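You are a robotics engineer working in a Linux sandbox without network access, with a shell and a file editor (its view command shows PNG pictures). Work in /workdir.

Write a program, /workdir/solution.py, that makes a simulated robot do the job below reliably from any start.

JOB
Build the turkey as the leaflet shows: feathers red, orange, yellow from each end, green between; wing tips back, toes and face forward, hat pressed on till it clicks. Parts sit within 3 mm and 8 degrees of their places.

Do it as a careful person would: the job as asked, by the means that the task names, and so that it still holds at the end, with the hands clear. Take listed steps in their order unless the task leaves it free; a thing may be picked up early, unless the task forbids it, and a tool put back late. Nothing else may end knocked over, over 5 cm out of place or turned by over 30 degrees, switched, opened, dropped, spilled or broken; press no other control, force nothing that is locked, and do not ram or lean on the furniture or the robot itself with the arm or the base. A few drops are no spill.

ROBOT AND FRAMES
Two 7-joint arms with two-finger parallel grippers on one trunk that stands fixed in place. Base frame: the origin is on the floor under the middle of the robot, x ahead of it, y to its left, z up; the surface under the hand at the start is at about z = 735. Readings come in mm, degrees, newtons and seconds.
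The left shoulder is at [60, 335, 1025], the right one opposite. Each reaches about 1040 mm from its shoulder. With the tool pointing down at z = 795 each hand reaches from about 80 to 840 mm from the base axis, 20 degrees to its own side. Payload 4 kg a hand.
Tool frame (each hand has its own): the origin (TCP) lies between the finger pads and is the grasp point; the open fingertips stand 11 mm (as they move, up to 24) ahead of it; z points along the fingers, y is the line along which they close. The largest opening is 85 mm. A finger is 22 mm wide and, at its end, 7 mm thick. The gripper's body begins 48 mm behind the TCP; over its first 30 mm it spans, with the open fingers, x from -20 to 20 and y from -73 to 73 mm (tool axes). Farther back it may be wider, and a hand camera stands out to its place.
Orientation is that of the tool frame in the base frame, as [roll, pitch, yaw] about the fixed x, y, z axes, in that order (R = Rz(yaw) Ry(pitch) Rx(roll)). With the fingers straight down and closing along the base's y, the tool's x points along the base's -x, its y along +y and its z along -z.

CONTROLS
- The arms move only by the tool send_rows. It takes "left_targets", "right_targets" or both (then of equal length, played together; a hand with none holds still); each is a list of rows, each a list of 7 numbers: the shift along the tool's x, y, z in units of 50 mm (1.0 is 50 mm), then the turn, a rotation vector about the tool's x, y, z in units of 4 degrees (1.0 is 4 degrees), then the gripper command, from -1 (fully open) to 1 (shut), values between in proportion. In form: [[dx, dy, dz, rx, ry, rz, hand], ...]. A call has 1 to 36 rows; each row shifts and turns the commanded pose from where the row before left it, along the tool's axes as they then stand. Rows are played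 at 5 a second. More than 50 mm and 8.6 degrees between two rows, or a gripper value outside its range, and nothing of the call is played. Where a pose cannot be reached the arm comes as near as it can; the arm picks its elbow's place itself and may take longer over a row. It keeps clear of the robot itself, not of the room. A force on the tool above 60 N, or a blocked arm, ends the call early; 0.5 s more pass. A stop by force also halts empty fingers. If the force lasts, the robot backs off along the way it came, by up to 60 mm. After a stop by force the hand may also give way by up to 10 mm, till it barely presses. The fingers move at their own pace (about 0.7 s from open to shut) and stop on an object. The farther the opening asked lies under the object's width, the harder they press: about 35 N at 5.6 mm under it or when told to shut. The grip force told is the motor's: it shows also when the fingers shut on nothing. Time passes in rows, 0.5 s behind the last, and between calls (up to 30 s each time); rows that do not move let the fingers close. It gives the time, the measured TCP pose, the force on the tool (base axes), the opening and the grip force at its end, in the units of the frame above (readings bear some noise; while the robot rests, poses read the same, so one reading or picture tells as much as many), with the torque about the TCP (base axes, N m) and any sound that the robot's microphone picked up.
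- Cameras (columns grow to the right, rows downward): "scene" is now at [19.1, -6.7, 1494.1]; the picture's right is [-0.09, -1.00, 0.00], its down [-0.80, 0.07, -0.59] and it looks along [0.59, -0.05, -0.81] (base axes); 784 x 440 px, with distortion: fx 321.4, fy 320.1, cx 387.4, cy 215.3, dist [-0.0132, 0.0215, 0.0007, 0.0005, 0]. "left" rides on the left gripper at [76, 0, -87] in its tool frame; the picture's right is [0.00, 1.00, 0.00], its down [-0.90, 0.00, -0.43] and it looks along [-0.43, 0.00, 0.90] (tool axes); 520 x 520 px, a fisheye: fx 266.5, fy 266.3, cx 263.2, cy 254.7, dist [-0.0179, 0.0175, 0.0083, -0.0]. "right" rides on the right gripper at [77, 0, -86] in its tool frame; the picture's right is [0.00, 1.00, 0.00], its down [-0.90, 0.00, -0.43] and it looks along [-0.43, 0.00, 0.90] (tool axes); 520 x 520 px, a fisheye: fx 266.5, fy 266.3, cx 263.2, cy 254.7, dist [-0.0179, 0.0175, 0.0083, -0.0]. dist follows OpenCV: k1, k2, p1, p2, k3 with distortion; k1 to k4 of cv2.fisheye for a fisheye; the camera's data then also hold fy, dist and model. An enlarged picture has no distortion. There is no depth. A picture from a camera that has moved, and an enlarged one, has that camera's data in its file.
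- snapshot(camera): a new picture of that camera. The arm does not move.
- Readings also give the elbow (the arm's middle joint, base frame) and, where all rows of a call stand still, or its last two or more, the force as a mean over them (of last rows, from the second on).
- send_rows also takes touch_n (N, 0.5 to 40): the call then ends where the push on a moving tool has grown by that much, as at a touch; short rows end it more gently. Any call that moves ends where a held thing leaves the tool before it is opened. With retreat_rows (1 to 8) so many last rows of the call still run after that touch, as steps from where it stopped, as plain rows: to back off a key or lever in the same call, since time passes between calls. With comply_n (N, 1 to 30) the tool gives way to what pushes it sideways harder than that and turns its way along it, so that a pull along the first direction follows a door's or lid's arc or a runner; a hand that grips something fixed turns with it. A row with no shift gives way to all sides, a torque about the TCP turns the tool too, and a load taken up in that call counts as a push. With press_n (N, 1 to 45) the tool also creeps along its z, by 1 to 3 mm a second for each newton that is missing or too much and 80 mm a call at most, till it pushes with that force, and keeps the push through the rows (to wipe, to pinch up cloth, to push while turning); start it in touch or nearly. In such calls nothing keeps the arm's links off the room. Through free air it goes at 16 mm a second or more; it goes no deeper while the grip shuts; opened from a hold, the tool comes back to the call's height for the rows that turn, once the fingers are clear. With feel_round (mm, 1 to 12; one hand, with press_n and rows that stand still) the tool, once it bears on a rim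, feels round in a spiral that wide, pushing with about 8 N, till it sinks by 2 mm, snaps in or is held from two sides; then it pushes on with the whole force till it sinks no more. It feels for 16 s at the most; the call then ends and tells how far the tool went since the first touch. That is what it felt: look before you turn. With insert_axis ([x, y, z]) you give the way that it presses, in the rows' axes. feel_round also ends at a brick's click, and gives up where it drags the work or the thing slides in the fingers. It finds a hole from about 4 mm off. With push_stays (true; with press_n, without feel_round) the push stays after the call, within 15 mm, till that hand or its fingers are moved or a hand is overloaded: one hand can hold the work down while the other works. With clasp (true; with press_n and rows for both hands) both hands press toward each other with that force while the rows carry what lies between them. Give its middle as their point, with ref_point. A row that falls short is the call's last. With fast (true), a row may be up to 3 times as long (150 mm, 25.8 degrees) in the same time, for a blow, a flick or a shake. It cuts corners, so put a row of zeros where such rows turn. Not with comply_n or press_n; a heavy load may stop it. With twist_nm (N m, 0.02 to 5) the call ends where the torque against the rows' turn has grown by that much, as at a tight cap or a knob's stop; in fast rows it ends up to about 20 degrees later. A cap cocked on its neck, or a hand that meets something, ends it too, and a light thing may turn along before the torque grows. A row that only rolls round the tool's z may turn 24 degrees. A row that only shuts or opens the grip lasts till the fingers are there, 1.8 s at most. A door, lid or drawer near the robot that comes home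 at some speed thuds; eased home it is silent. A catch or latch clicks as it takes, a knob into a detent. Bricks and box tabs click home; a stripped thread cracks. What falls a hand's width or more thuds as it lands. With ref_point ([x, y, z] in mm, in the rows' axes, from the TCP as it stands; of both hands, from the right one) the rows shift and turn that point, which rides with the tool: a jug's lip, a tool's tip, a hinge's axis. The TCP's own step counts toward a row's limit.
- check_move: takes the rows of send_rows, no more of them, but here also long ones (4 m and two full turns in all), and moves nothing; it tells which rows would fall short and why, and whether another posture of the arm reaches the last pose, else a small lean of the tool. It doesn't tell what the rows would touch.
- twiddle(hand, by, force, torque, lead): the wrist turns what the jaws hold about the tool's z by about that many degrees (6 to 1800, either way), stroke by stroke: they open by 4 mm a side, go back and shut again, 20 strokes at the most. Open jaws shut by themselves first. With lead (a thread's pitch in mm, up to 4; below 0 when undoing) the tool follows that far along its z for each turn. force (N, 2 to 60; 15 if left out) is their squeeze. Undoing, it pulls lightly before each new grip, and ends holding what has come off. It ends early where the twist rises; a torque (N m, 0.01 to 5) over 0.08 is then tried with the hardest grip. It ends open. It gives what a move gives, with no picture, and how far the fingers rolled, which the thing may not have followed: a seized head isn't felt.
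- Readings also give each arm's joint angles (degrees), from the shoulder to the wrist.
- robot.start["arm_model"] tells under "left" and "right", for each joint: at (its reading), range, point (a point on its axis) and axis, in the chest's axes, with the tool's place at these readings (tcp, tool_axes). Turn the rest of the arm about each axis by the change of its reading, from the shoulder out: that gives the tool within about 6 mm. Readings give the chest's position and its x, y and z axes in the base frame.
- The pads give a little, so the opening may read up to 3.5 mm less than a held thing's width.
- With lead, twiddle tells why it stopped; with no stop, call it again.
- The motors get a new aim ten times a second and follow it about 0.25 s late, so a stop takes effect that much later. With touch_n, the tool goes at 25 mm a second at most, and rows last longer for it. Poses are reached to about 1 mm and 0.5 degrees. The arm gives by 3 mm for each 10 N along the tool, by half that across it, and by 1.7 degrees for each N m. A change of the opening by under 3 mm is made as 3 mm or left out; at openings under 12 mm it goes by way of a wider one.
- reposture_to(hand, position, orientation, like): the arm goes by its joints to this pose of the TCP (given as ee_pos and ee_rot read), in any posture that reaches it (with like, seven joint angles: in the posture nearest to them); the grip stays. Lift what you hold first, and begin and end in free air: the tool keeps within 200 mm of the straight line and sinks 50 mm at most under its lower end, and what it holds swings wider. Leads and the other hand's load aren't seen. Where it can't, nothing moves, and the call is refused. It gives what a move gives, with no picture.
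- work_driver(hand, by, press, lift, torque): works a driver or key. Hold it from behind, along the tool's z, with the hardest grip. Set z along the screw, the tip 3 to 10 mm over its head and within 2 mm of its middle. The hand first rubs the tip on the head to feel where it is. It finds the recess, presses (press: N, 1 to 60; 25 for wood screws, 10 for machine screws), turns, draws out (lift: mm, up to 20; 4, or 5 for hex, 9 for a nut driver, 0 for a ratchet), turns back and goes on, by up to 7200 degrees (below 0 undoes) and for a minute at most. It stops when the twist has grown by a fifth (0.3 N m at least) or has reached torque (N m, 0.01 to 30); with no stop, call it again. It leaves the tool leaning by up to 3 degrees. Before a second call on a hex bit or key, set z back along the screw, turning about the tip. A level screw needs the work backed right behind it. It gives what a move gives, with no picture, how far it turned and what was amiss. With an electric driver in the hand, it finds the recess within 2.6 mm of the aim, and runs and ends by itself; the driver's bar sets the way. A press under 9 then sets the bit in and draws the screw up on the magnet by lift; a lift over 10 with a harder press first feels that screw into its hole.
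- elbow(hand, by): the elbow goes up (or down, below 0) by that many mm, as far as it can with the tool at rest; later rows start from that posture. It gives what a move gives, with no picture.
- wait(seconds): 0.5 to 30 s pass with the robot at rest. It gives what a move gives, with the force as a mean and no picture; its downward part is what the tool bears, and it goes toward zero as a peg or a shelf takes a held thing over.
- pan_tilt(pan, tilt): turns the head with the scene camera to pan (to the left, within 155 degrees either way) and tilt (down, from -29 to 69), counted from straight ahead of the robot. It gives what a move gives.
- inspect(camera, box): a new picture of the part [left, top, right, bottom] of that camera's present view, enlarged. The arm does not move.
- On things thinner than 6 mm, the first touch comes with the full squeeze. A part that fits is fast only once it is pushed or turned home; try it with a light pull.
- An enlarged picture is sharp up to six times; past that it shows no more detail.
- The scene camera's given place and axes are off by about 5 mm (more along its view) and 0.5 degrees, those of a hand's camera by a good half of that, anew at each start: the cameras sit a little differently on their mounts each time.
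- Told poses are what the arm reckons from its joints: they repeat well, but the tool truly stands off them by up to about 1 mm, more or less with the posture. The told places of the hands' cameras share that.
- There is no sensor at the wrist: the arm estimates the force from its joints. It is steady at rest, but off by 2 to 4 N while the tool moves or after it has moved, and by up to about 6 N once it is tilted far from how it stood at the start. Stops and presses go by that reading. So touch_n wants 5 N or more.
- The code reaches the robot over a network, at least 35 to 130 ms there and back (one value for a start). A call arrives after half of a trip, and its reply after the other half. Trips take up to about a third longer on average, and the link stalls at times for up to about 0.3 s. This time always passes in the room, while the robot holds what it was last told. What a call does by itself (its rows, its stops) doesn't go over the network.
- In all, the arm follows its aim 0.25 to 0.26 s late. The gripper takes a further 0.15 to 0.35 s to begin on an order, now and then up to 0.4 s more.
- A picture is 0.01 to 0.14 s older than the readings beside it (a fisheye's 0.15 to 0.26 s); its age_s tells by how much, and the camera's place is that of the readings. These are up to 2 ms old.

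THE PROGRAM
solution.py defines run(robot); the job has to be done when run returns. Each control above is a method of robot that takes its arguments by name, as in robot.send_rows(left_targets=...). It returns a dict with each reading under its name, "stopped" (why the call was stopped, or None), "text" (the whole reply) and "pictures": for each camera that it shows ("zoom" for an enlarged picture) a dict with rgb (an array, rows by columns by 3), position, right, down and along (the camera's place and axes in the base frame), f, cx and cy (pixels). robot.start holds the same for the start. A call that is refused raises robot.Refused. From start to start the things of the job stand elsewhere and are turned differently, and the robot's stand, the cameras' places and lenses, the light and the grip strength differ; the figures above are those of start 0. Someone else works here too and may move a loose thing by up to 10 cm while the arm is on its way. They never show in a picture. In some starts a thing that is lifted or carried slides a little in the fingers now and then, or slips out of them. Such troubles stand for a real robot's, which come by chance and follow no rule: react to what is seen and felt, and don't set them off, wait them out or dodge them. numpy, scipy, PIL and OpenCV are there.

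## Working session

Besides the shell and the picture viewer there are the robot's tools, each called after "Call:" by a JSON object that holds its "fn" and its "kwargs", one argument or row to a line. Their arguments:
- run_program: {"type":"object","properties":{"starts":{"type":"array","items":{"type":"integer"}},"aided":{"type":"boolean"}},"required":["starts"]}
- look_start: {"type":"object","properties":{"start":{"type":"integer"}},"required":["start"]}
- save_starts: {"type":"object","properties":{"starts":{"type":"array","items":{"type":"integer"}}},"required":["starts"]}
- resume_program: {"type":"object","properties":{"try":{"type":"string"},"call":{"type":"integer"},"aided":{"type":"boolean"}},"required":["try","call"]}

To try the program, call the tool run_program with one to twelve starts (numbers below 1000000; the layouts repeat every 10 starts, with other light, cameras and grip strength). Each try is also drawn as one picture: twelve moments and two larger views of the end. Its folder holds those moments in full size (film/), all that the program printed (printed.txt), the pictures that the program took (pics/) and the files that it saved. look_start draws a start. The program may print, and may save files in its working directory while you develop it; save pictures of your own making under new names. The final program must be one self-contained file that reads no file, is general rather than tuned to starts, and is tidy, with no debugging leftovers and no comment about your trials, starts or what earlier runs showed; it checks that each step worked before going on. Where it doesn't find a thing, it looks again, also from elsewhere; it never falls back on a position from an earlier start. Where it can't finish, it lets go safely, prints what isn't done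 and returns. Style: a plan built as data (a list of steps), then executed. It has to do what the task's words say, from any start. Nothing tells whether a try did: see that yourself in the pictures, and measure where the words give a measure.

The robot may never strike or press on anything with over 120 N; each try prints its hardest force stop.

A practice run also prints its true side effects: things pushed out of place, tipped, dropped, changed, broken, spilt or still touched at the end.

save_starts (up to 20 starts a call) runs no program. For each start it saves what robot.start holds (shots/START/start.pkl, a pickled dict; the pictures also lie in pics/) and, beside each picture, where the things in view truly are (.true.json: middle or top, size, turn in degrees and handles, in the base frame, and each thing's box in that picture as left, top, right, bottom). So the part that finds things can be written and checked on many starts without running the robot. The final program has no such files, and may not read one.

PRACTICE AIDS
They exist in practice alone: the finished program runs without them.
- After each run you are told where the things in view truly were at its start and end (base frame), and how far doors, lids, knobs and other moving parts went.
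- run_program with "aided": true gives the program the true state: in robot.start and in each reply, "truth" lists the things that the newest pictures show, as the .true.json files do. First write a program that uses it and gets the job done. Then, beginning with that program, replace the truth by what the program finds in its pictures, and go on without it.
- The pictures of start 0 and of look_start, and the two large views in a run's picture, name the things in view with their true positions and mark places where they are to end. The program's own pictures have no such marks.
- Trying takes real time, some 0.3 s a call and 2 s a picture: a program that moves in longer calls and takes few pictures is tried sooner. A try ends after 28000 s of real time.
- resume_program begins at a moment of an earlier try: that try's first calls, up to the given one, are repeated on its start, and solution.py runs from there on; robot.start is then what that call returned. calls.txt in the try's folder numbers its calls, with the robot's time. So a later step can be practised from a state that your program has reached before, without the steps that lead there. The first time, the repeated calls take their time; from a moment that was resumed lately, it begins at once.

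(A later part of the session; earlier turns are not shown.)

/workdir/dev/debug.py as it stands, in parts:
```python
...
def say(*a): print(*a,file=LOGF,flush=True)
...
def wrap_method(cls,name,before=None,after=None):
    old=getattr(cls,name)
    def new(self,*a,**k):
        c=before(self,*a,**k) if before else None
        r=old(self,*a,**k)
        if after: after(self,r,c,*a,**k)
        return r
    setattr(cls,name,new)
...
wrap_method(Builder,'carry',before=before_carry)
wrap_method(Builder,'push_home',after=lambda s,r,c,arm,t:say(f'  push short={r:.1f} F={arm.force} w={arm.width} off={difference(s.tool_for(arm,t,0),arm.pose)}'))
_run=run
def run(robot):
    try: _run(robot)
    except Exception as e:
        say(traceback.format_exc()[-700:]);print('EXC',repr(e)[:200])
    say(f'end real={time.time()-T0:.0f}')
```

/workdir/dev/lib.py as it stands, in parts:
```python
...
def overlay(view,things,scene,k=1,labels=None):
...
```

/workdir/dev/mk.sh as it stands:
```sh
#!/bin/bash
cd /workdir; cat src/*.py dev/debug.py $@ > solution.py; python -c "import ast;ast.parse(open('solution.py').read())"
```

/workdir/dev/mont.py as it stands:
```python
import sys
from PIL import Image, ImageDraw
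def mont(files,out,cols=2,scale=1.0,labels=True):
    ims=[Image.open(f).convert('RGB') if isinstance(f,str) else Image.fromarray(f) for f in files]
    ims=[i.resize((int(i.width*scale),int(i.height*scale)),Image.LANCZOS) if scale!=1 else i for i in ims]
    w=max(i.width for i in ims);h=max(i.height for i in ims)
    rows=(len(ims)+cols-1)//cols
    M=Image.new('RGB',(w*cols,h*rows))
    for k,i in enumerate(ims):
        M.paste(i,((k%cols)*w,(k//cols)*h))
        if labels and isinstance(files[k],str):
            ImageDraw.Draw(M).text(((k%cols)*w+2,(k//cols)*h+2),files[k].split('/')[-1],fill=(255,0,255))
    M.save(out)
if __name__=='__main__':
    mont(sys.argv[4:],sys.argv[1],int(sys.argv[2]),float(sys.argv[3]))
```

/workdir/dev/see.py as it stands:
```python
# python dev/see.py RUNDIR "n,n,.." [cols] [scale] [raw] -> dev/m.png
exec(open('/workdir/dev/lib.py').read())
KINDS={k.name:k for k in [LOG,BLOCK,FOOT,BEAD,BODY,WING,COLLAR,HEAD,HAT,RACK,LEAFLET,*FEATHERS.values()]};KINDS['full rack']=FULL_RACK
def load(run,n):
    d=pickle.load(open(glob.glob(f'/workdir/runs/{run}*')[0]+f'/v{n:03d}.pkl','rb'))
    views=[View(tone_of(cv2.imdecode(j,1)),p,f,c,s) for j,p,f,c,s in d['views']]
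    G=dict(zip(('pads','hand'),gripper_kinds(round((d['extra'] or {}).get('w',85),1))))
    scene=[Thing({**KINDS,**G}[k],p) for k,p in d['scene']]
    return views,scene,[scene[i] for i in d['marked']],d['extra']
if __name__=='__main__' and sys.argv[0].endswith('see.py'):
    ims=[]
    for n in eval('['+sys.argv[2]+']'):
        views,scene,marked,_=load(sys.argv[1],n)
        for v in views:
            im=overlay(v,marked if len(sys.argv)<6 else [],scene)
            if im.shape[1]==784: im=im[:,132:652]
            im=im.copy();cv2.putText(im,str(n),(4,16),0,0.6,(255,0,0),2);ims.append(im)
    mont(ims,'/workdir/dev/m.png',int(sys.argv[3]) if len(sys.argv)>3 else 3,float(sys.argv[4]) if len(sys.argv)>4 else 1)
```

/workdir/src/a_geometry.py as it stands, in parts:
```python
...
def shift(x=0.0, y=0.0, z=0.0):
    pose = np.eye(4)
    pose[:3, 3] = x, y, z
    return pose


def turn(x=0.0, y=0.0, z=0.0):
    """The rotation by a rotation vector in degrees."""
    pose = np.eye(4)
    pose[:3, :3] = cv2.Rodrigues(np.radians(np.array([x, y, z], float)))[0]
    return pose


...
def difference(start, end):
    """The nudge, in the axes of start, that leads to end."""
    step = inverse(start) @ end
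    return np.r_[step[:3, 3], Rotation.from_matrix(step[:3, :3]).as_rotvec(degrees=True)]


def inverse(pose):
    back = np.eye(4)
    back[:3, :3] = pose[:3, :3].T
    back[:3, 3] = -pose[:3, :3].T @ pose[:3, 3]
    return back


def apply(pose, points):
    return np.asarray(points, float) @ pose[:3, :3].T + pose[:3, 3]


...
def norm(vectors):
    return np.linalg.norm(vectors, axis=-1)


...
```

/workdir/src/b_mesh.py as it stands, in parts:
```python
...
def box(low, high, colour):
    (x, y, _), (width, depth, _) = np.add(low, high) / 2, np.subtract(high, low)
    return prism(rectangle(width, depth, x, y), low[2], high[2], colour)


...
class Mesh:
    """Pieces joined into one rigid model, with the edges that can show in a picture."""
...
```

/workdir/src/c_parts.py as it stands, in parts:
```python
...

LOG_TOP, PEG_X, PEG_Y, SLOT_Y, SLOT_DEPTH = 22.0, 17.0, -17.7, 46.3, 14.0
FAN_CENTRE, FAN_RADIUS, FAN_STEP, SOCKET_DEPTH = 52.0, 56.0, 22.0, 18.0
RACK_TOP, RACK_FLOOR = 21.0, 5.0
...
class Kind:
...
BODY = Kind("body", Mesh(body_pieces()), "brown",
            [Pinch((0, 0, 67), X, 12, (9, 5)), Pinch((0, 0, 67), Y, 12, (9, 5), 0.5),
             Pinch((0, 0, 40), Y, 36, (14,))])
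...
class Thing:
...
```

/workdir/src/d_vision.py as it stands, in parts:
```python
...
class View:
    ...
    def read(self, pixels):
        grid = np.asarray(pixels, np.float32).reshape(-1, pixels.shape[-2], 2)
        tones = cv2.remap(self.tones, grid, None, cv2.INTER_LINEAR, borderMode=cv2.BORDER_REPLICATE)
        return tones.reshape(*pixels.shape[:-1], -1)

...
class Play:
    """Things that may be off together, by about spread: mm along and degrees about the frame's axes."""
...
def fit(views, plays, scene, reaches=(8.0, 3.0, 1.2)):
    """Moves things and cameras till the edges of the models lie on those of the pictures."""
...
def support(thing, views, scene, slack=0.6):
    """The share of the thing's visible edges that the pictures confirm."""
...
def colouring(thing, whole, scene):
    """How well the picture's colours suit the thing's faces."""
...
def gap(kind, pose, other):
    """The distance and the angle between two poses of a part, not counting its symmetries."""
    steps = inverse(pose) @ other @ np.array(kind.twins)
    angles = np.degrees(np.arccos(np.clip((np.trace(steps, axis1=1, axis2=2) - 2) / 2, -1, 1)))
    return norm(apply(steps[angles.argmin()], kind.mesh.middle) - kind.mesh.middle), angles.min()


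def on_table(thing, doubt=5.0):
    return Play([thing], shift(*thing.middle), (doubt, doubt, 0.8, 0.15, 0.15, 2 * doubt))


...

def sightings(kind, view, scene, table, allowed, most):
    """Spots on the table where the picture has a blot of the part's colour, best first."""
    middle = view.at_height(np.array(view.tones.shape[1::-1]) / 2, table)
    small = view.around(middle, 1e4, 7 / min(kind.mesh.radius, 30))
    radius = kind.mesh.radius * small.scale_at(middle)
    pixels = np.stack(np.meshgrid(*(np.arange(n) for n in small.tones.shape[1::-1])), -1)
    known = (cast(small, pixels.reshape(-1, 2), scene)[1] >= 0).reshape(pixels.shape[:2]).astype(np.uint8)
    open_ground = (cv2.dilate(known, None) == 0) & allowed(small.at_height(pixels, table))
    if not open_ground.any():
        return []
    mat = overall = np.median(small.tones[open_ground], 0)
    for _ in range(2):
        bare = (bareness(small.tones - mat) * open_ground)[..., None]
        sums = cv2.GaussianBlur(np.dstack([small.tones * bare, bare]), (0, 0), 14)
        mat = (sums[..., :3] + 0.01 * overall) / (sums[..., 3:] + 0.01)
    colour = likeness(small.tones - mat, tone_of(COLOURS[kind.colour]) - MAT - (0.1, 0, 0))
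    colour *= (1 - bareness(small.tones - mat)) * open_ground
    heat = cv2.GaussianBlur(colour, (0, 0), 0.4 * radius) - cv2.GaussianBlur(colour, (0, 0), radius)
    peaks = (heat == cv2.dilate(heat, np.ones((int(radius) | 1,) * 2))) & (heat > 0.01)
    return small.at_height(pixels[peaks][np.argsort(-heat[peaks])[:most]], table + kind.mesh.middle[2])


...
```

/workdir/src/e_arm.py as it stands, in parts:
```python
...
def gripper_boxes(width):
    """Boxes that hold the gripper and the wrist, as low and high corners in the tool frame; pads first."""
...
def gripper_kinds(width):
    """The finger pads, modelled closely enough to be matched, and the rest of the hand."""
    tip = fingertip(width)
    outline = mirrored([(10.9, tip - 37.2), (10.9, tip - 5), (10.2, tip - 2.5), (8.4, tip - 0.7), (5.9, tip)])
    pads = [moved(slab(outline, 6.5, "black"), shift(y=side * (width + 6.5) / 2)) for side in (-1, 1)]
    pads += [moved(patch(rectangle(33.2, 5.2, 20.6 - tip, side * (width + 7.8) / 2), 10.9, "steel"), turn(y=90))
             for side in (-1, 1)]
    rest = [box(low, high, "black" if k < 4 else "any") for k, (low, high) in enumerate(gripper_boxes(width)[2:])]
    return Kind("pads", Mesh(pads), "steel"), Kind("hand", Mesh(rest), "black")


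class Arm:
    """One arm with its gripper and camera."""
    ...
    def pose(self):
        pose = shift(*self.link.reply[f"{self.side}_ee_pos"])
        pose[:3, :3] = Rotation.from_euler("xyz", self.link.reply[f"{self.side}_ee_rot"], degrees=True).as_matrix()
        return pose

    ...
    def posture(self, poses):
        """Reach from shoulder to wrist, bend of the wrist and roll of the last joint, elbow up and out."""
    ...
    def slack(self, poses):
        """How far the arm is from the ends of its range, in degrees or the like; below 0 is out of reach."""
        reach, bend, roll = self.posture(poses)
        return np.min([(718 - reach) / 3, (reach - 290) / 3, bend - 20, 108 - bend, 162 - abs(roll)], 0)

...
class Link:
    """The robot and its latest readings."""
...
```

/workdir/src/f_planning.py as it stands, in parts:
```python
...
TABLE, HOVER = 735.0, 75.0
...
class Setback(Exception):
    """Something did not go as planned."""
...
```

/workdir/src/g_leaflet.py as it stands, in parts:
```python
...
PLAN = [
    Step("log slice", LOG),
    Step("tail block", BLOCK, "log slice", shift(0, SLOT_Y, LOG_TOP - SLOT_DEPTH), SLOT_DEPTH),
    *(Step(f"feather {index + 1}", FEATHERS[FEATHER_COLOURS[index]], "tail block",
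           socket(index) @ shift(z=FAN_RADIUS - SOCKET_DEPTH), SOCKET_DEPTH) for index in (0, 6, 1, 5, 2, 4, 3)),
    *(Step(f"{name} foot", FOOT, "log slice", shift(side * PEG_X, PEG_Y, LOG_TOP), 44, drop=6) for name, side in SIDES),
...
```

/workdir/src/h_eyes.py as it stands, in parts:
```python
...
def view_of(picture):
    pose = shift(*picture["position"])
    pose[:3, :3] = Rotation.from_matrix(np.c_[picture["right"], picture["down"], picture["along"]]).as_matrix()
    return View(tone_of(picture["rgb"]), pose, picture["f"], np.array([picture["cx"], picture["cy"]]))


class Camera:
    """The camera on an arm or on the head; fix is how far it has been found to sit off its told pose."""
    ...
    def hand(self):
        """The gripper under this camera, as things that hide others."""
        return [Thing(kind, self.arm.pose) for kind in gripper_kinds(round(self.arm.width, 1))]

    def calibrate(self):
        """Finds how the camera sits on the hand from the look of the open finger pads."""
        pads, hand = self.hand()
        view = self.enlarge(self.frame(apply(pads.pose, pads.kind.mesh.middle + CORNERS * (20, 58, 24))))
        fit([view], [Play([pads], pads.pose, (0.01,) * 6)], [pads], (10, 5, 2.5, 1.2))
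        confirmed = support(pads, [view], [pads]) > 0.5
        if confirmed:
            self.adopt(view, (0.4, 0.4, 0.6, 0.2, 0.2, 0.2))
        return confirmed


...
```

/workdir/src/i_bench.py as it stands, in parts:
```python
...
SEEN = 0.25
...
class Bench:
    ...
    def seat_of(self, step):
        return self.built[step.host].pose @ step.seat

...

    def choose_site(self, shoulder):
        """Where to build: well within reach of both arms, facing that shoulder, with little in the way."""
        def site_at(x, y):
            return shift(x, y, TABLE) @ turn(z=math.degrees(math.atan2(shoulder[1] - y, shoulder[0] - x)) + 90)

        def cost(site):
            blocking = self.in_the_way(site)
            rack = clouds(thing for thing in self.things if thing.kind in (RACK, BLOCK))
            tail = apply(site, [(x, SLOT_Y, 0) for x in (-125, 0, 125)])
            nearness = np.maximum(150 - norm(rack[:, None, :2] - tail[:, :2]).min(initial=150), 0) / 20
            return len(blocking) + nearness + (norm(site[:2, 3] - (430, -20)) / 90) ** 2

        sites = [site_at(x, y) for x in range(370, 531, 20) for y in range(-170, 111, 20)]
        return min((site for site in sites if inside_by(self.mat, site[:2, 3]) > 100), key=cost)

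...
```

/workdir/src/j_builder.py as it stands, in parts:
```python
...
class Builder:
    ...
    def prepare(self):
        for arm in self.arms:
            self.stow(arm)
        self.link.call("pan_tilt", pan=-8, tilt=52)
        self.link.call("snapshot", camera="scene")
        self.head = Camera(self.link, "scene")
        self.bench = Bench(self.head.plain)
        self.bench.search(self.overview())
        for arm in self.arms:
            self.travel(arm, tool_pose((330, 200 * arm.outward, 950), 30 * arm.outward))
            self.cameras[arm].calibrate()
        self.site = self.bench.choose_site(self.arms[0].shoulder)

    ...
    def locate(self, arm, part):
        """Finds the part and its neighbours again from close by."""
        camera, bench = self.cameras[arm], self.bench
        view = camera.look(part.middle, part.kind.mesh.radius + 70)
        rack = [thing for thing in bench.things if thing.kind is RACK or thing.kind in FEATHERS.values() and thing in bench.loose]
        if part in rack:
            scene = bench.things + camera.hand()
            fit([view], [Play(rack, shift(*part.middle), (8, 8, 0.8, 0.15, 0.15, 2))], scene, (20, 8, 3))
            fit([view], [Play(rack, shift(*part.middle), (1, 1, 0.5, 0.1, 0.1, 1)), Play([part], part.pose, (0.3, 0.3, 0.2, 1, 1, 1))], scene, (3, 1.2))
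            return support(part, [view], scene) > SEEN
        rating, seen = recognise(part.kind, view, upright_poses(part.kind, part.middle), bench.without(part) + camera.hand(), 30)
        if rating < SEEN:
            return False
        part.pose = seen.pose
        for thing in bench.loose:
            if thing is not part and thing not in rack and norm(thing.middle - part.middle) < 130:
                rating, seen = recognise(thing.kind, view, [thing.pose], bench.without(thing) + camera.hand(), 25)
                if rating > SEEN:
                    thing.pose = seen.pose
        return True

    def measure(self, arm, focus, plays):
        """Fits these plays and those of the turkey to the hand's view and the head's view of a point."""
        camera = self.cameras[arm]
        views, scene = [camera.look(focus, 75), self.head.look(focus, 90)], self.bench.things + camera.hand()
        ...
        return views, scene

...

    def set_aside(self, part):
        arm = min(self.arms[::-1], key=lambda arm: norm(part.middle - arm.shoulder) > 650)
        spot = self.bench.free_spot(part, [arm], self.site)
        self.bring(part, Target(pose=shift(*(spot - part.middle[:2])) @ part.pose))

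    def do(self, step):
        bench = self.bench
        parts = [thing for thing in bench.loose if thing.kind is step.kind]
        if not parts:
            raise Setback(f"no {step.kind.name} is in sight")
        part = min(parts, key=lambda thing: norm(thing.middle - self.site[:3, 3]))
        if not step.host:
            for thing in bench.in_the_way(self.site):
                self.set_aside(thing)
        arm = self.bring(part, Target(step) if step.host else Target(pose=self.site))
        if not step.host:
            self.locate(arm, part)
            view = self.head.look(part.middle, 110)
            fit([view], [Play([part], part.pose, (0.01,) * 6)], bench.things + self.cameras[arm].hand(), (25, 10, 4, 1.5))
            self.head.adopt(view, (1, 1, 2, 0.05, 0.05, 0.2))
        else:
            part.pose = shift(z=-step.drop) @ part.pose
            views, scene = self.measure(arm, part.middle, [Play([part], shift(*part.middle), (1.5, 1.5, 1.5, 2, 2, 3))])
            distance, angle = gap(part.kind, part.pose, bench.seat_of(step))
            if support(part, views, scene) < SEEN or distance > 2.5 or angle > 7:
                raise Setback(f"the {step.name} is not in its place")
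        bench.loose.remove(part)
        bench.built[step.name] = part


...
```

View /workdir/dev/m.png

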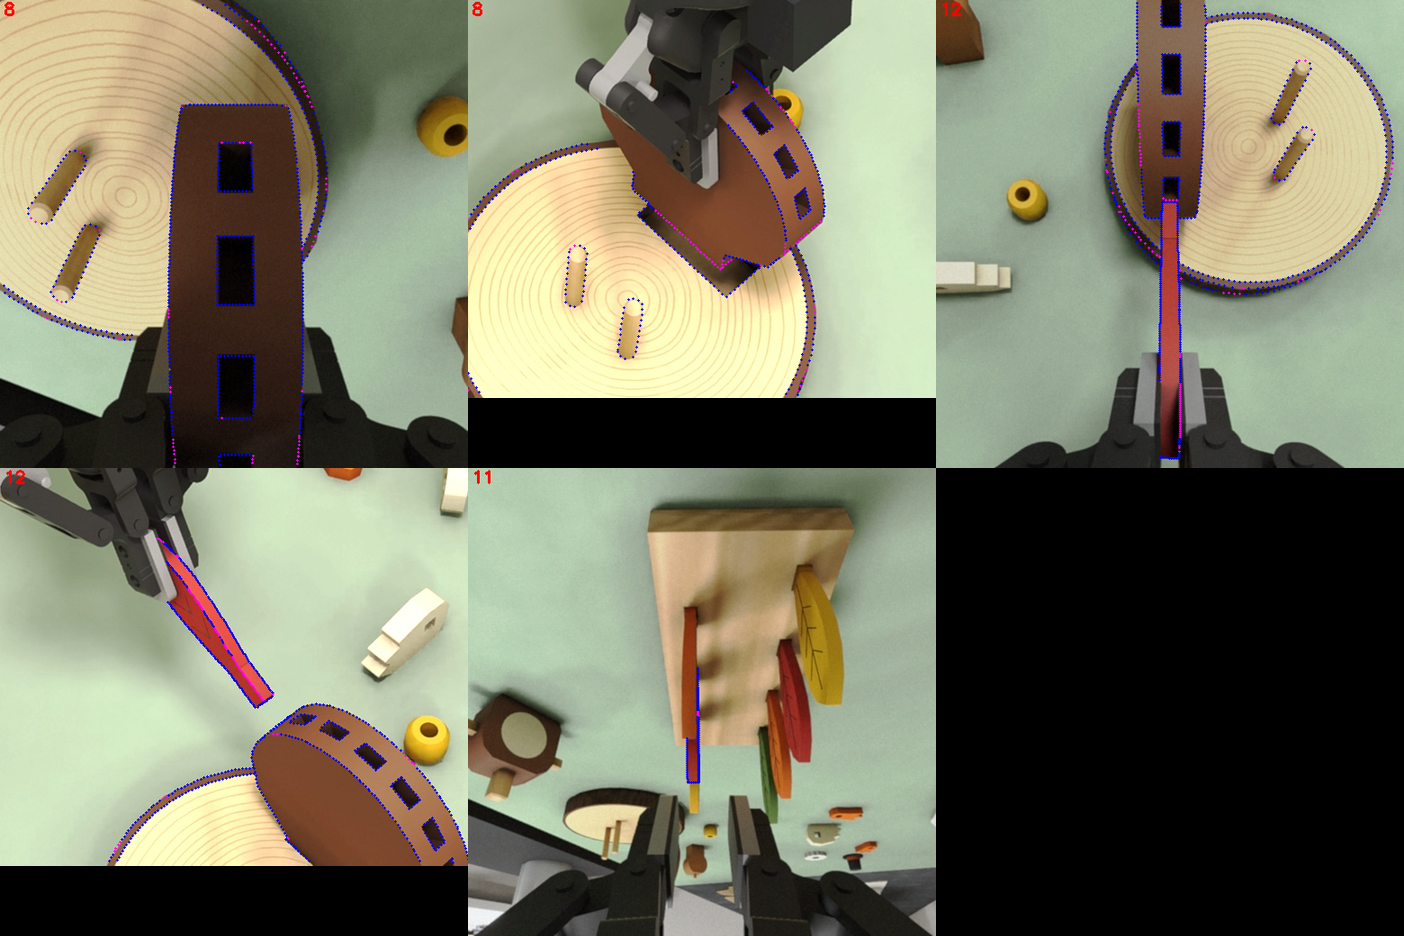

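```bash
cd /workdir && cat > dev/t_dbg.py <<'E'
exec(open('/workdir/dev/see.py').read())
views,scene,marked,ex=load('010',12)
class R: pass
r=R();r.start=pickle.load(open('/workdir/shots/0/start.pkl','rb'))
link=Link(r);arm=Arm(link,'left')
part=marked[0];B=scene[ex['built']['tail block']]
seat=B.pose@PLAN[2].seat
print(difference(part.pose,seat),arm.posture(ex['tool']),arm.slack(ex['tool']))
print(B.pose.round(2))
E
python dev/t_dbg.py; python - <<'E'
import sys;sys.path.insert(0,'/workdir/dev')
from mont import mont
mont(['/workdir/runs/010_start0/pics/012_zoom.png','/workdir/runs/010_start0/pics/016_zoom.png'],'/workdir/dev/m.png',2,0.8)
E
sed -n 1,18p runs/010_start0/calls.txt | tr '\n' ';'
```

```text
[-30.3   -0.81 -93.07 162.84   0.63 -74.25] (np.float64(683.2883488271729), np.float64(86.74144195516487), np.float64(114.17369998262818)) 11.570550390942381
[[  -0.83    0.55    0.    395.21]
 [  -0.55   -0.83   -0.01 -166.54]
 [  -0.     -0.01    1.    743.31]
 [   0.      0.      0.      1.  ]]
1 2.8 s reposture_to;2 7.0 s reposture_to;3 8.1 s pan_tilt;4 8.2 s snapshot;5 8.7 s inspect;6 8.7 s inspect;7 8.8 s inspect;8 8.8 s inspect;9 19.3 s send_rows;10 19.4 s inspect;11 23.2 s send_rows;12 26.9 s send_rows;13 27.0 s inspect;14 32.1 s send_rows;15 32.2 s inspect;16 33.8 s send_rows;17 38.2 s send_rows;18 39.8 s send_rows;
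```

View /workdir/dev/m.png

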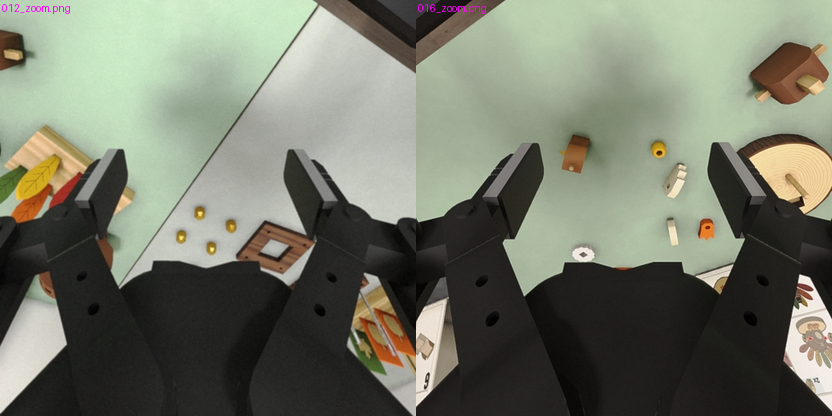

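```bash
cd /workdir && cat > dev/t_dbg.py <<'E'
exec(open('/workdir/dev/see.py').read())
def pic(run,n):
    f=glob.glob(f'/workdir/runs/{run}*')[0]+f'/pics/{n:03d}_zoom';d=json.load(open(f+'.json'));d['rgb']=cv2.imread(f+'.png')[...,::-1];return d
st=pickle.load(open('/workdir/shots/0/start.pkl','rb'))
class R: pass
r=R();r.start=st;link=Link(r);ims=[]
for n,s in ((12,'left'),(16,'right')):
    arm=Arm(link,s);cam=Camera(link,s,arm);v=view_of(pic('010',n));v.spread=cam.spread;c0=v.pose.copy()
    T=v.pose@inverse(cam.mount);pads,hand=[Thing(k,T) for k in gripper_kinds(85.2)]
    fit([v],[Play([pads],T,(.01,)*6)],[pads],(10,5,2.5,1.2))
    print(difference(c0,v.pose),support(pads,[v],[pads]));ims.append(overlay(v,[pads],[pads],2)[280:660])
mont(ims,'/workdir/dev/m.png',1,1)
E
python dev/t_dbg.py
```

```text
[ 0.69  0.04 -6.06 -0.03 -0.14 -0.16] 0.46670812098833525
[ 0.39  4.02  0.11 -0.11 -0.    0.17] 0.5262824921605418
```

View /workdir/dev/m.png

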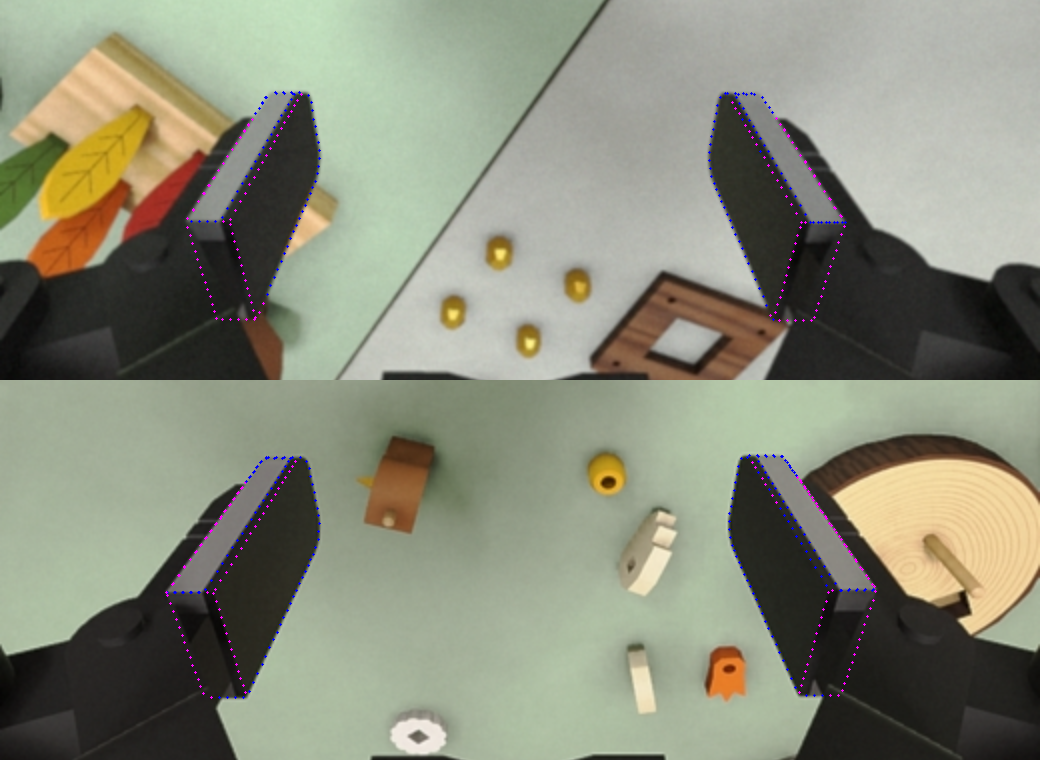

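```bash
cd /workdir && python - <<'E'
import re
def sub(f,a,b):
    s=open(f).read();assert a in s,(f,a);open(f,'w').write(s.replace(a,b))
sub('src/e_arm.py','''    rest = [box(low, high, "black" if k < 4 else "any") for k, (low, high) in enumerate(gripper_boxes(width)[2:])]
    return Kind("pads", Mesh(pads), "steel"), Kind("hand", Mesh(rest), "black")''','''    holders = [box(low, high, "black") for low, high in gripper_boxes(width)[2:4]]
    rest = [box(low, high, "any") for low, high in gripper_boxes(width)[4:]]
    return Kind("pads", Mesh(pads), "steel"), Kind("holders", Mesh(holders), "black"), Kind("hand", Mesh(rest), "any")''')
sub('src/e_arm.py','modelled closely enough to be matched, and the rest','modelled closely enough to be matched, their holders, and the rest')
sub('src/h_eyes.py','pads, hand = self.hand()','pads, holders, _ = self.hand()')
sub('src/h_eyes.py','[pads], (10, 5, 2.5, 1.2))','[pads, holders], (10, 5, 2.5, 1.2))')
sub('src/h_eyes.py','support(pads, [view], [pads]) > 0.5','support(pads, [view], [pads, holders]) > 0.4')
sub('src/d_vision.py','(doubt, doubt, 0.8, 0.15, 0.15, 2 * doubt)','(doubt, doubt, 0.1, 0.1, 0.1, 2 * doubt)')
sub('src/j_builder.py','''                raise Setback(f"the {step.name} is not in its place")
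''','''                raise Setback(f"the {step.name} is not in its place")
            part.pose = bench.seat_of(step)
''')
sub('src/j_builder.py','(8, 8, 0.8, 0.15, 0.15, 2)','(8, 8, 0.1, 0.1, 0.1, 2)')
sub('src/j_builder.py','(1, 1, 0.5, 0.1, 0.1, 1)','(1, 1, 0.1, 0.1, 0.1, 1)')
sub('dev/see.py',"('pads','hand')","('pads','holders','hand')")
E
dev/mk.sh
```

```text
(no output)
```

Call:
{"fn": "run_program", "kwargs": {
  "starts": [0]
}}

```text
start 0: the program ran to its end; ended at 146 s after 69 calls; force stops 0; side effects: turkey feather0 is still touched; picture: runs/011_start0/film.png
truly, at the start (base frame, mm): log slice middle [613.0, -93.0, 768.0], turned -92.0 degrees; tail block middle [709.0, 172.0, 789.0], turned -75.0 degrees; tail feather middle [567.0, 117.0, 788.0], turned -109.0 degrees; tail feather middle [613.0, 77.0, 788.0], turned -109.0 degrees; tail feather middle [552.0, 75.0, 788.0], turned -109.0 degrees; tail feather middle [598.0, 36.0, 788.0], turned -109.0 degrees; tail feather middle [641.0, 161.0, 788.0], turned -109.0 degrees; tail feather middle [581.0, 158.0, 788.0], turned -109.0 degrees; tail feather middle [627.0, 119.0, 788.0], turned -109.0 degrees; turkey foot middle [670.0, -230.0, 740.0], turned 65.0 degrees; leg bead middle [904.0, -368.0, 744.0], turned 94.0 degrees; turkey wing middle [526.0, -227.0, 751.0], turned 126.0 degrees; turkey foot middle [707.0, -429.0, 740.0], turned -26.0 degrees; leg bead middle [466.0, -225.0, 744.0], turned -2.0 degrees; turkey wing middle [635.0, -283.0, 751.0], turned -18.0 degrees; turkey body middle [433.0, -39.0, 774.0], turned 108.0 degrees
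truly, at the end (base frame, mm): log slice middle [370.0, -130.0, 768.0], turned -146.0 degrees; tail block middle [396.0, -168.0, 799.0], turned -146.0 degrees; tail feather middle [307.0, -224.0, 928.0], turned -145.0 degrees; tail feather middle [613.0, 77.0, 788.0], turned -109.0 degrees; tail feather middle [552.0, 75.0, 788.0], turned -109.0 degrees; tail feather middle [598.0, 36.0, 788.0], turned -109.0 degrees; tail feather middle [641.0, 161.0, 788.0], turned -109.0 degrees; tail feather middle [581.0, 158.0, 788.0], turned -109.0 degrees; tail feather middle [627.0, 119.0, 788.0], turned -109.0 degrees; turkey foot middle [670.0, -230.0, 740.0], turned 65.0 degrees; leg bead middle [904.0, -368.0, 744.0], turned 94.0 degrees; turkey wing middle [526.0, -227.0, 751.0], turned 126.0 degrees; turkey foot middle [707.0, -429.0, 740.0], turned -26.0 degrees; leg bead middle [466.0, -225.0, 744.0], turned -2.0 degrees; turkey wing middle [635.0, -283.0, 751.0], turned -18.0 degrees; turkey body middle [400.0, 101.0, 774.0], turned -72.0 degrees
EXC Setback('the left arm fell short')
```

```bash
cd /workdir && grep -v "^  File\|^    [a-z~^]" runs/011_start0/log.txt | cut -c1-200 | tail -n +2
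```

```text
calib left True [ 0.78  0.23 -6.08  0.04 -0.17 -0.15]
calib right True [ 0.54  4.37  0.12  0.08 -0.06  0.2 ]
site (370,-130,735 h-146) ['body']
== log slice call 13 t=26 real=21
 carry body (440,-39,735 h108) -> (400,100,735 h108) right c=0.2 w=36 (440,-39,784 az-72 ln5) (400,101,784 az-72 ln5) real=23
  locate v2 True body (433,-39,735 h-72) moved [-7.7  0.6  0. ] 180deg s=0.71
  locate v3 True body (433,-38,735 h-72) moved [ 0.6  0.4 -0. ] 0deg s=0.78
  measure v4 part [-0.4 -0.1  0.8 -0.1  0.1 -0.1] s=0.66/0.80
  push short=0.1 F=[-0.2 -0.6  2.7] w=36.0 off=[ 0.6 -0.1 -0.1  0.1  0.   0.2]
 carry log slice (621,-94,735 h-92) -> (370,-130,735 h-146) right c=0.4 w=42 (603,-93,791 az178 ln5) (360,-115,791 az124 ln5) real=45
  locate v5 True log slice (613,-92,735 h-92) moved [-8.2  2.  -0.2] 0deg s=0.88
  measure v6 part [ 0.1 -0.1 -0.3 -0.1 -0.1  0. ] s=0.78/0.85
  push short=-0.4 F=[-0.6 -0.4  0. ] w=42.0 off=[0.3 0.4 0.4 0.  0.  0.1]
  locate v7 True log slice (371,-130,735 h-146) moved [0.9 0.5 0.3] 0deg s=0.90
== tail block call 43 t=89 real=65
 carry tail block (718,171,735 h105) -> tail block left c=0.8 w=24 (717,172,825 az105 ln10) (397,-168,833 az34 ln10) real=65
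  locate v8 True tail block (709,173,735 h105) moved [-8.5  1.5 -0.2] 0deg s=0.78
  measure v9 part [-0.8 -0.   2.8 -0.1  0.5  0.4] s=0.75/0.77 log [-0.3 -0.5  0.2 -0.3] s=0.81/0.78
  measure v10 part [-0.1 -0.1  0.2 -0.1  0.   0.1] s=0.78/0.71 log [-0.2  0.  -0.1 -0.1] s=0.82/0.78
  push short=1.5 F=[-2.2  3.3  2.5] w=24.0 off=[ 0.3 -0.2 -1.5 -0.1  0.  -0.3]
  measure v11 part [-0.8  0.7  0.2 -0.1  0.2 -0. ] s=0.79/0.78 log [-0.1 -1.1 -0.2  0.3] s=0.82/0.80
== feather 1 call 62 t=124 real=90
 carry red feather (574,116,740 h-109) -> feather 1 left c=3.4 w=6 (576,122,826 az71 ln35) (304,-229,851 az34 ln31) real=92
  locate v12 True red feather (568,117,740 h-110) moved [-5.5  1.3 -0. ] 1deg s=0.77
solution.py", line 1494, in bring
                ~~~~~~~~~~^^^^^^^^^^^^^^^^^^^^^^^^
<run_path>.Setback: the left arm fell short

end real=105
```

View /workdir/runs/011_start0/film.png

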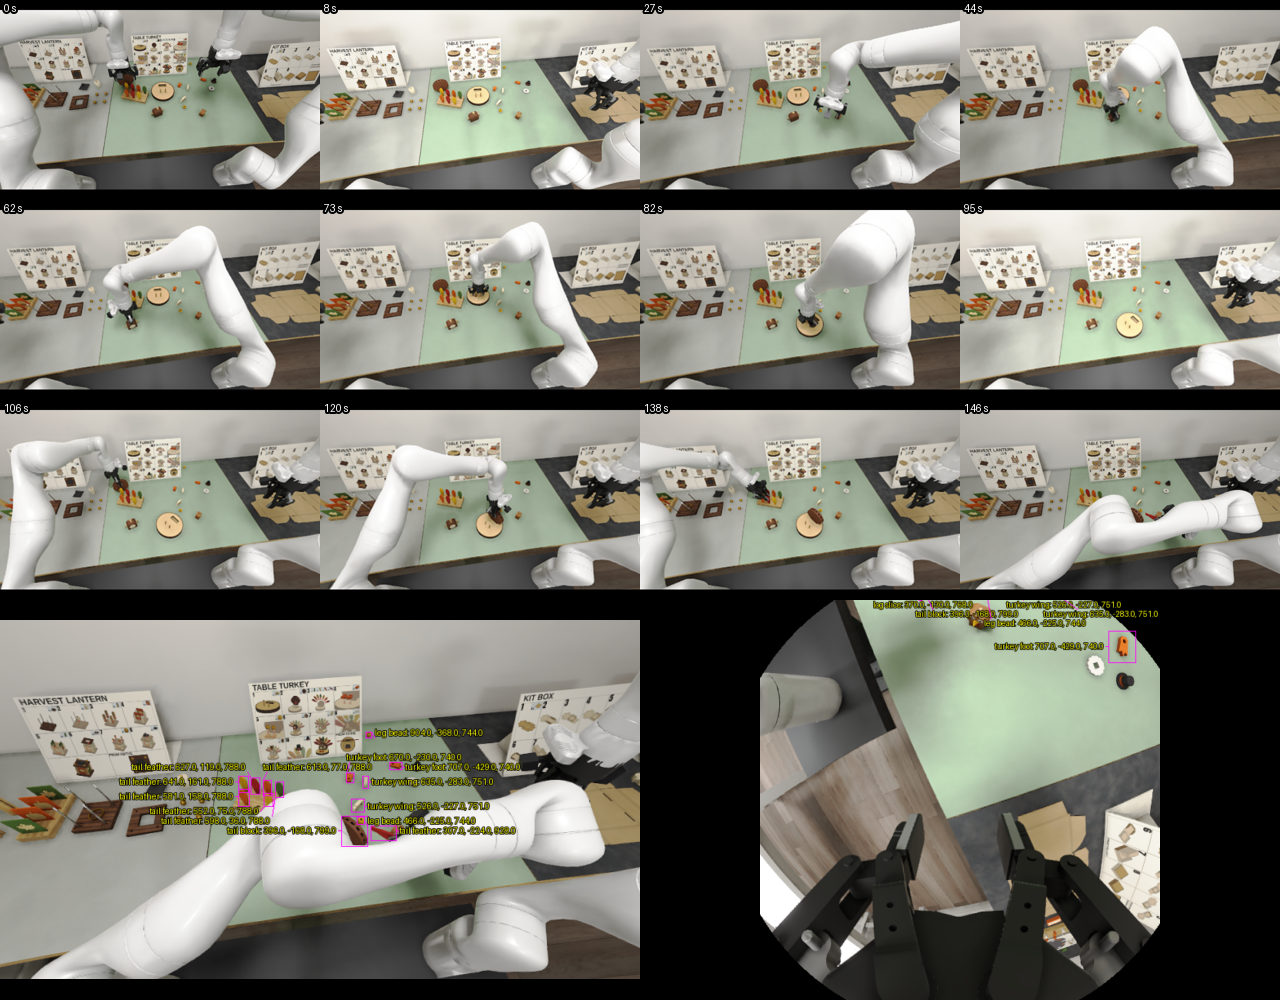

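```bash
cd /workdir && cat > dev/ed.py <<'E'
def sub(f,a,b):
    import glob
    f=glob.glob(f'/workdir/src/{f}*')[0] if len(f)==1 else '/workdir/'+f
    s=open(f).read();assert a in s,(f,a);open(f,'w').write(s.replace(a,b))
def between(f,a,b,new):
    import glob
    f=glob.glob(f'/workdir/src/{f}*')[0] if len(f)==1 else '/workdir/'+f
    s=open(f).read();i=s.index(a);j=s.index(b,i) if b else len(s);open(f,'w').write(s[:i]+new+s[j:])
E
PYTHONPATH=dev python - <<'E'
from ed import *
sub('c','46.3, 14.0','46.3, 12.0')
sub('e','''        return np.min([(718 - reach) / 3, (reach - 290) / 3, bend - 20, 108 - bend, 162 - abs(roll)], 0)''',
'''        forward = poses[..., 0, 3] - self.hand * poses[..., 0, 2] - self.shoulder[0]
        return np.min([(718 - reach) / 3, (reach - 290) / 3, (forward - 180) / 3,
                       bend - 20, 108 - bend, 162 - abs(roll)], 0)''')
sub('i','''    def choose_site(self, shoulder):
        """Where to build: well within reach of both arms, facing that shoulder, with little in the way."""
        def site_at(x, y):
            return shift(x, y, TABLE) @ turn(z=math.degrees(math.atan2(shoulder[1] - y, shoulder[0] - x)) + 90)
''','''    def choose_site(self):
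        """Where to build: within easy reach of both arms, with little in the way, facing just past the head."""
        def site_at(x, y):
            return shift(x, y, TABLE) @ turn(z=math.degrees(math.atan2(y, x)) - 105)
''')
sub('i','for x in range(370, 531, 20) for y in range(-170, 111, 20)','for x in range(390, 531, 20) for y in range(-110, 91, 20)')
sub('j','choose_site(self.arms[0].shoulder)','choose_site()')
sub('d','''def sightings(''','''def face_about(thing, views, scene):
    """Turns a thing that looks alike from before and behind if its colours clearly say so."""
    other = Thing(thing.kind, thing.pose @ turn(z=180))
    others = [other if item is thing else item for item in scene]
    if sum(colouring(other, view, others) - colouring(thing, view, scene) for view in views) > 0.08:
        thing.pose = other.pose


def sightings(''')
sub('j','''        part.pose = seen.pose
        for thing''','''        if part.kind is BODY and gap(BODY, part.pose, seen.pose)[1] > 150:
            seen.pose = seen.pose @ turn(z=180)
        part.pose = seen.pose
        if part.kind is BODY:
            face_about(part, [view], bench.things + camera.hand())
        for thing''')
sub('dev/debug.py',"wrap_method(Builder,'push_home'","""def before_open(s,w):
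    if w==0: say(f'  close at {difference(LASTGOAL[0],s.pose)} F={s.force}')
LASTGOAL=[None]
wrap_method(Arm,'move',before=lambda s,*g,**k:LASTGOAL.__setitem__(0,g[-1]))
wrap_method(Arm,'open_to',before=before_open)
wrap_method(Builder,'push_home'""")
sub('dev/debug.py',"say(traceback.format_exc()[-700:])","say('EXC',repr(e),[f'{f.name}:{f.lineno}' for f in traceback.extract_tb(e.__traceback__) if f.name!='new'])")
E
dev/mk.sh
```

```text
(no output)
```

Call:
{"fn": "run_program", "kwargs": {
  "starts": [0]
}}

```text
start 0: the program ran to its end; ended at 165 s after 75 calls; force stops 0; side effects: none; picture: runs/012_start0/film.png
truly, at the start (base frame, mm): log slice middle [613.0, -93.0, 768.0], turned -92.0 degrees; tail block middle [709.0, 172.0, 789.0], turned -75.0 degrees; tail feather middle [567.0, 117.0, 788.0], turned -109.0 degrees; tail feather middle [613.0, 77.0, 788.0], turned -109.0 degrees; tail feather middle [552.0, 75.0, 788.0], turned -109.0 degrees; tail feather middle [598.0, 36.0, 788.0], turned -109.0 degrees; tail feather middle [641.0, 161.0, 788.0], turned -109.0 degrees; tail feather middle [581.0, 158.0, 788.0], turned -109.0 degrees; tail feather middle [627.0, 119.0, 788.0], turned -109.0 degrees; turkey foot middle [670.0, -230.0, 740.0], turned 65.0 degrees; leg bead middle [904.0, -368.0, 744.0], turned 94.0 degrees; turkey wing middle [526.0, -227.0, 751.0], turned 126.0 degrees; turkey foot middle [707.0, -429.0, 740.0], turned -26.0 degrees; leg bead middle [466.0, -225.0, 744.0], turned -2.0 degrees; turkey wing middle [635.0, -283.0, 751.0], turned -18.0 degrees; turkey body middle [433.0, -39.0, 774.0], turned 108.0 degrees
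truly, at the end (base frame, mm): log slice middle [391.0, 33.0, 768.0], turned -100.0 degrees; tail block middle [436.0, 25.0, 799.0], turned 80.0 degrees; tail feather middle [421.0, -55.0, 831.0], turned 80.0 degrees; tail feather middle [613.0, 77.0, 788.0], turned -109.0 degrees; tail feather middle [553.0, 74.0, 788.0], turned -109.0 degrees; tail feather middle [599.0, 35.0, 788.0], turned -109.0 degrees; tail feather middle [642.0, 160.0, 788.0], turned -109.0 degrees; tail feather middle [582.0, 158.0, 788.0], turned -109.0 degrees; tail feather middle [627.0, 119.0, 788.0], turned -109.0 degrees; turkey foot middle [670.0, -230.0, 740.0], turned 65.0 degrees; leg bead middle [904.0, -368.0, 744.0], turned 94.0 degrees; turkey wing middle [526.0, -227.0, 751.0], turned 126.0 degrees; turkey foot middle [707.0, -429.0, 740.0], turned -26.0 degrees; leg bead middle [466.0, -225.0, 744.0], turned -2.0 degrees; turkey wing middle [635.0, -283.0, 751.0], turned -18.0 degrees; turkey body middle [450.0, -501.0, 774.0], turned 108.0 degrees
EXC Setback('the feather 1 is not in its place')
```

```bash
cd /workdir && cat runs/012_start0/log.txt | cut -c1-200 | tail -n +4; n=$(ls runs/012_start0/v*.pkl | wc -l); python dev/see.py 012 "$((n-1)),$n" 4 0.75
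```

```text
site (390,30,735 h-101) ['body']
== log slice call 13 t=27 real=22
 carry body (440,-39,735 h108) -> (450,-500,735 h108) right c=0.5 w=36 (440,-39,784 az108 ln0) (450,-500,784 az108 ln0) real=24
  locate v2 True body (433,-38,735 h108) moved [-7.1  1.5  0. ] 0deg s=0.75
  close at [ 0.4 -0.2 -0.3  0.2 -0.3 -0.3] F=[-1.  -0.2  2.4]
  measure v3 part [-0.  -0.2  0.3 -0.2  0.5 -0.2] s=0.61/0.71
  push short=-0.0 F=[-0.5 -0.5  5.1] w=36.0 off=[-0.4 -0.5  0.1 -0.2  0.2  0.2]
 carry log slice (621,-94,735 h-92) -> (390,30,735 h-101) right c=0.2 w=42 (603,-93,791 az178 ln0) (373,33,791 az169 ln0) real=44
  locate v4 True log slice (613,-92,735 h-92) moved [-8.1  2.1 -0.2] 0deg s=0.87
  close at [ 0.  -0.2  0.1 -0.   0.1 -0. ] F=[-1.4 -0.4  2.6]
  measure v5 part [-0.3 -0.   0.4  0.1 -0.3  0.2] s=0.78/0.79
  push short=-0.2 F=[-0.3 -0.4  0.8] w=42.0 off=[0.1 0.5 0.2 0.1 0.  0.2]
  locate v6 True log slice (391,31,735 h-101) moved [ 0.8  1.3 -0. ] 0deg s=0.88
== tail block call 41 t=85 real=63
 carry tail block (718,171,735 h105) -> tail block left c=0.7 w=24 (717,172,825 az-75 ln10) (436,21,835 az79 ln10) real=63
  locate v7 True tail block (710,172,735 h105) moved [-8.2  0.4 -0. ] 0deg s=0.82
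  close at [-0.1 -0.9 -0.7  0.1 -0.3  0.2] F=[-1.5 -0.6  0.7]
  measure v8 part [-0.1 -0.1  1.  -0.4  0.2  0.4] s=0.70/0.73 log [ 0.3 -0.4  0.3 -0.6] s=0.81/0.78
  push short=-0.4 F=[-1.8  0.9  0.9] w=24.0 off=[ 0.2  0.   0.3 -0.   0.   0. ]
  measure v9 part [-0.2 -0.3  0.1 -0.1  0.3  0.1] s=0.79/0.76 log [-0.1  0.   0.1  0.2] s=0.80/0.79
== feather 1 call 58 t=125 real=91
 carry red feather (574,116,740 h-109) -> feather 1 right c=3.4 w=6 (572,112,817 az-109 ln20) (416,-81,847 az79 ln46) real=94
  locate v10 True red feather (567,116,740 h-109) moved [-6.6  0.9  0. ] 0deg s=0.74
  close at [ 0.   0.5 -0.1 -0.   0.3  0.1] F=[0.1 0.6 2.6]
  measure v11 part [ 0.2 -0.2 -0.8  0.2  0.1 -0. ] s=0.70/0.72 log [0.7 0.6 0.3 0.1] s=0.77/0.78
  push short=-1.4 F=[ 1.6 -2.4  1.1] w=6.0 off=[-2.2  0.   0.7  0.1  0.1  0.4]
  measure v12 part [ 6.1 -0.5  2.1  0.4 -3.8 -1.9] s=0.75/0.72 log [-2.9  0.4  0.2  1. ] s=0.82/0.78
EXC Setback('the feather 1 is not in its place') ['run:1608', 'run:1547', 'do:1537']
end real=122
```

View /workdir/dev/m.png

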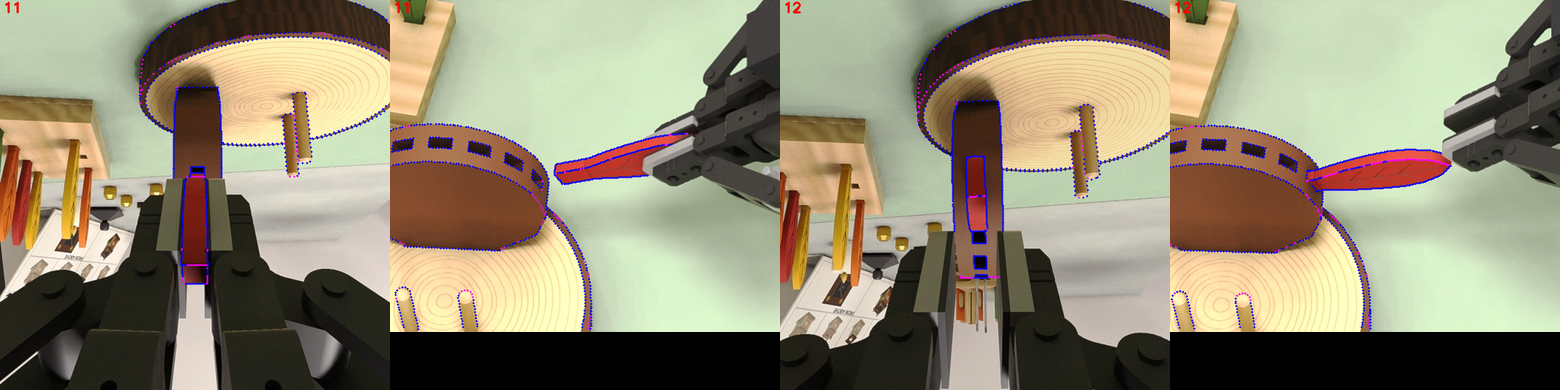

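```bash
cd /workdir && PYTHONPATH=dev python - <<'E'
from ed import *
sub('c','22.0, 18.0','22.0, 16.0')
sub('d','''    return norm(apply(steps[angles.argmin()], kind.mesh.middle) - kind.mesh.middle), angles.min()''','''    return norm(steps[angles.argmin(), :3, 3]), angles.min()''')
between('j','''            part.pose = shift(z=-step.drop) @ part.pose''','''        bench.loose.remove(part)''','''            if not self.seated(arm, part, step):
                raise Setback(f"the {step.name} is not in its place")
            part.pose = bench.seat_of(step)
''')
sub('j','''    def set_aside(''','''    def seated(self, arm, part, step):
        part.pose = shift(z=-step.drop) @ part.pose
        views, scene = self.measure(arm, part.middle, [Play([part], part.pose, (1.5, 1.5, 1.5, 3, 3, 3))])
        distance, angle = gap(part.kind, part.pose, self.bench.seat_of(step))
        return support(part, views, scene) > SEEN and distance < 2.5 and angle < 7

    def set_aside(''')
sub('dev/debug.py',"_run=run","""_seated=Builder.seated
def seated(s,arm,part,step):
    r=_seated(s,arm,part,step);seat=s.bench.seat_of(step);G=[difference(seat,part.pose@t) for t in part.kind.twins]
    say('  seated',r,min(G,key=lambda g:norm(g[3:])));return True
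Builder.seated=seated
_run=run""")
E
dev/mk.sh
```

```text
(no output)
```

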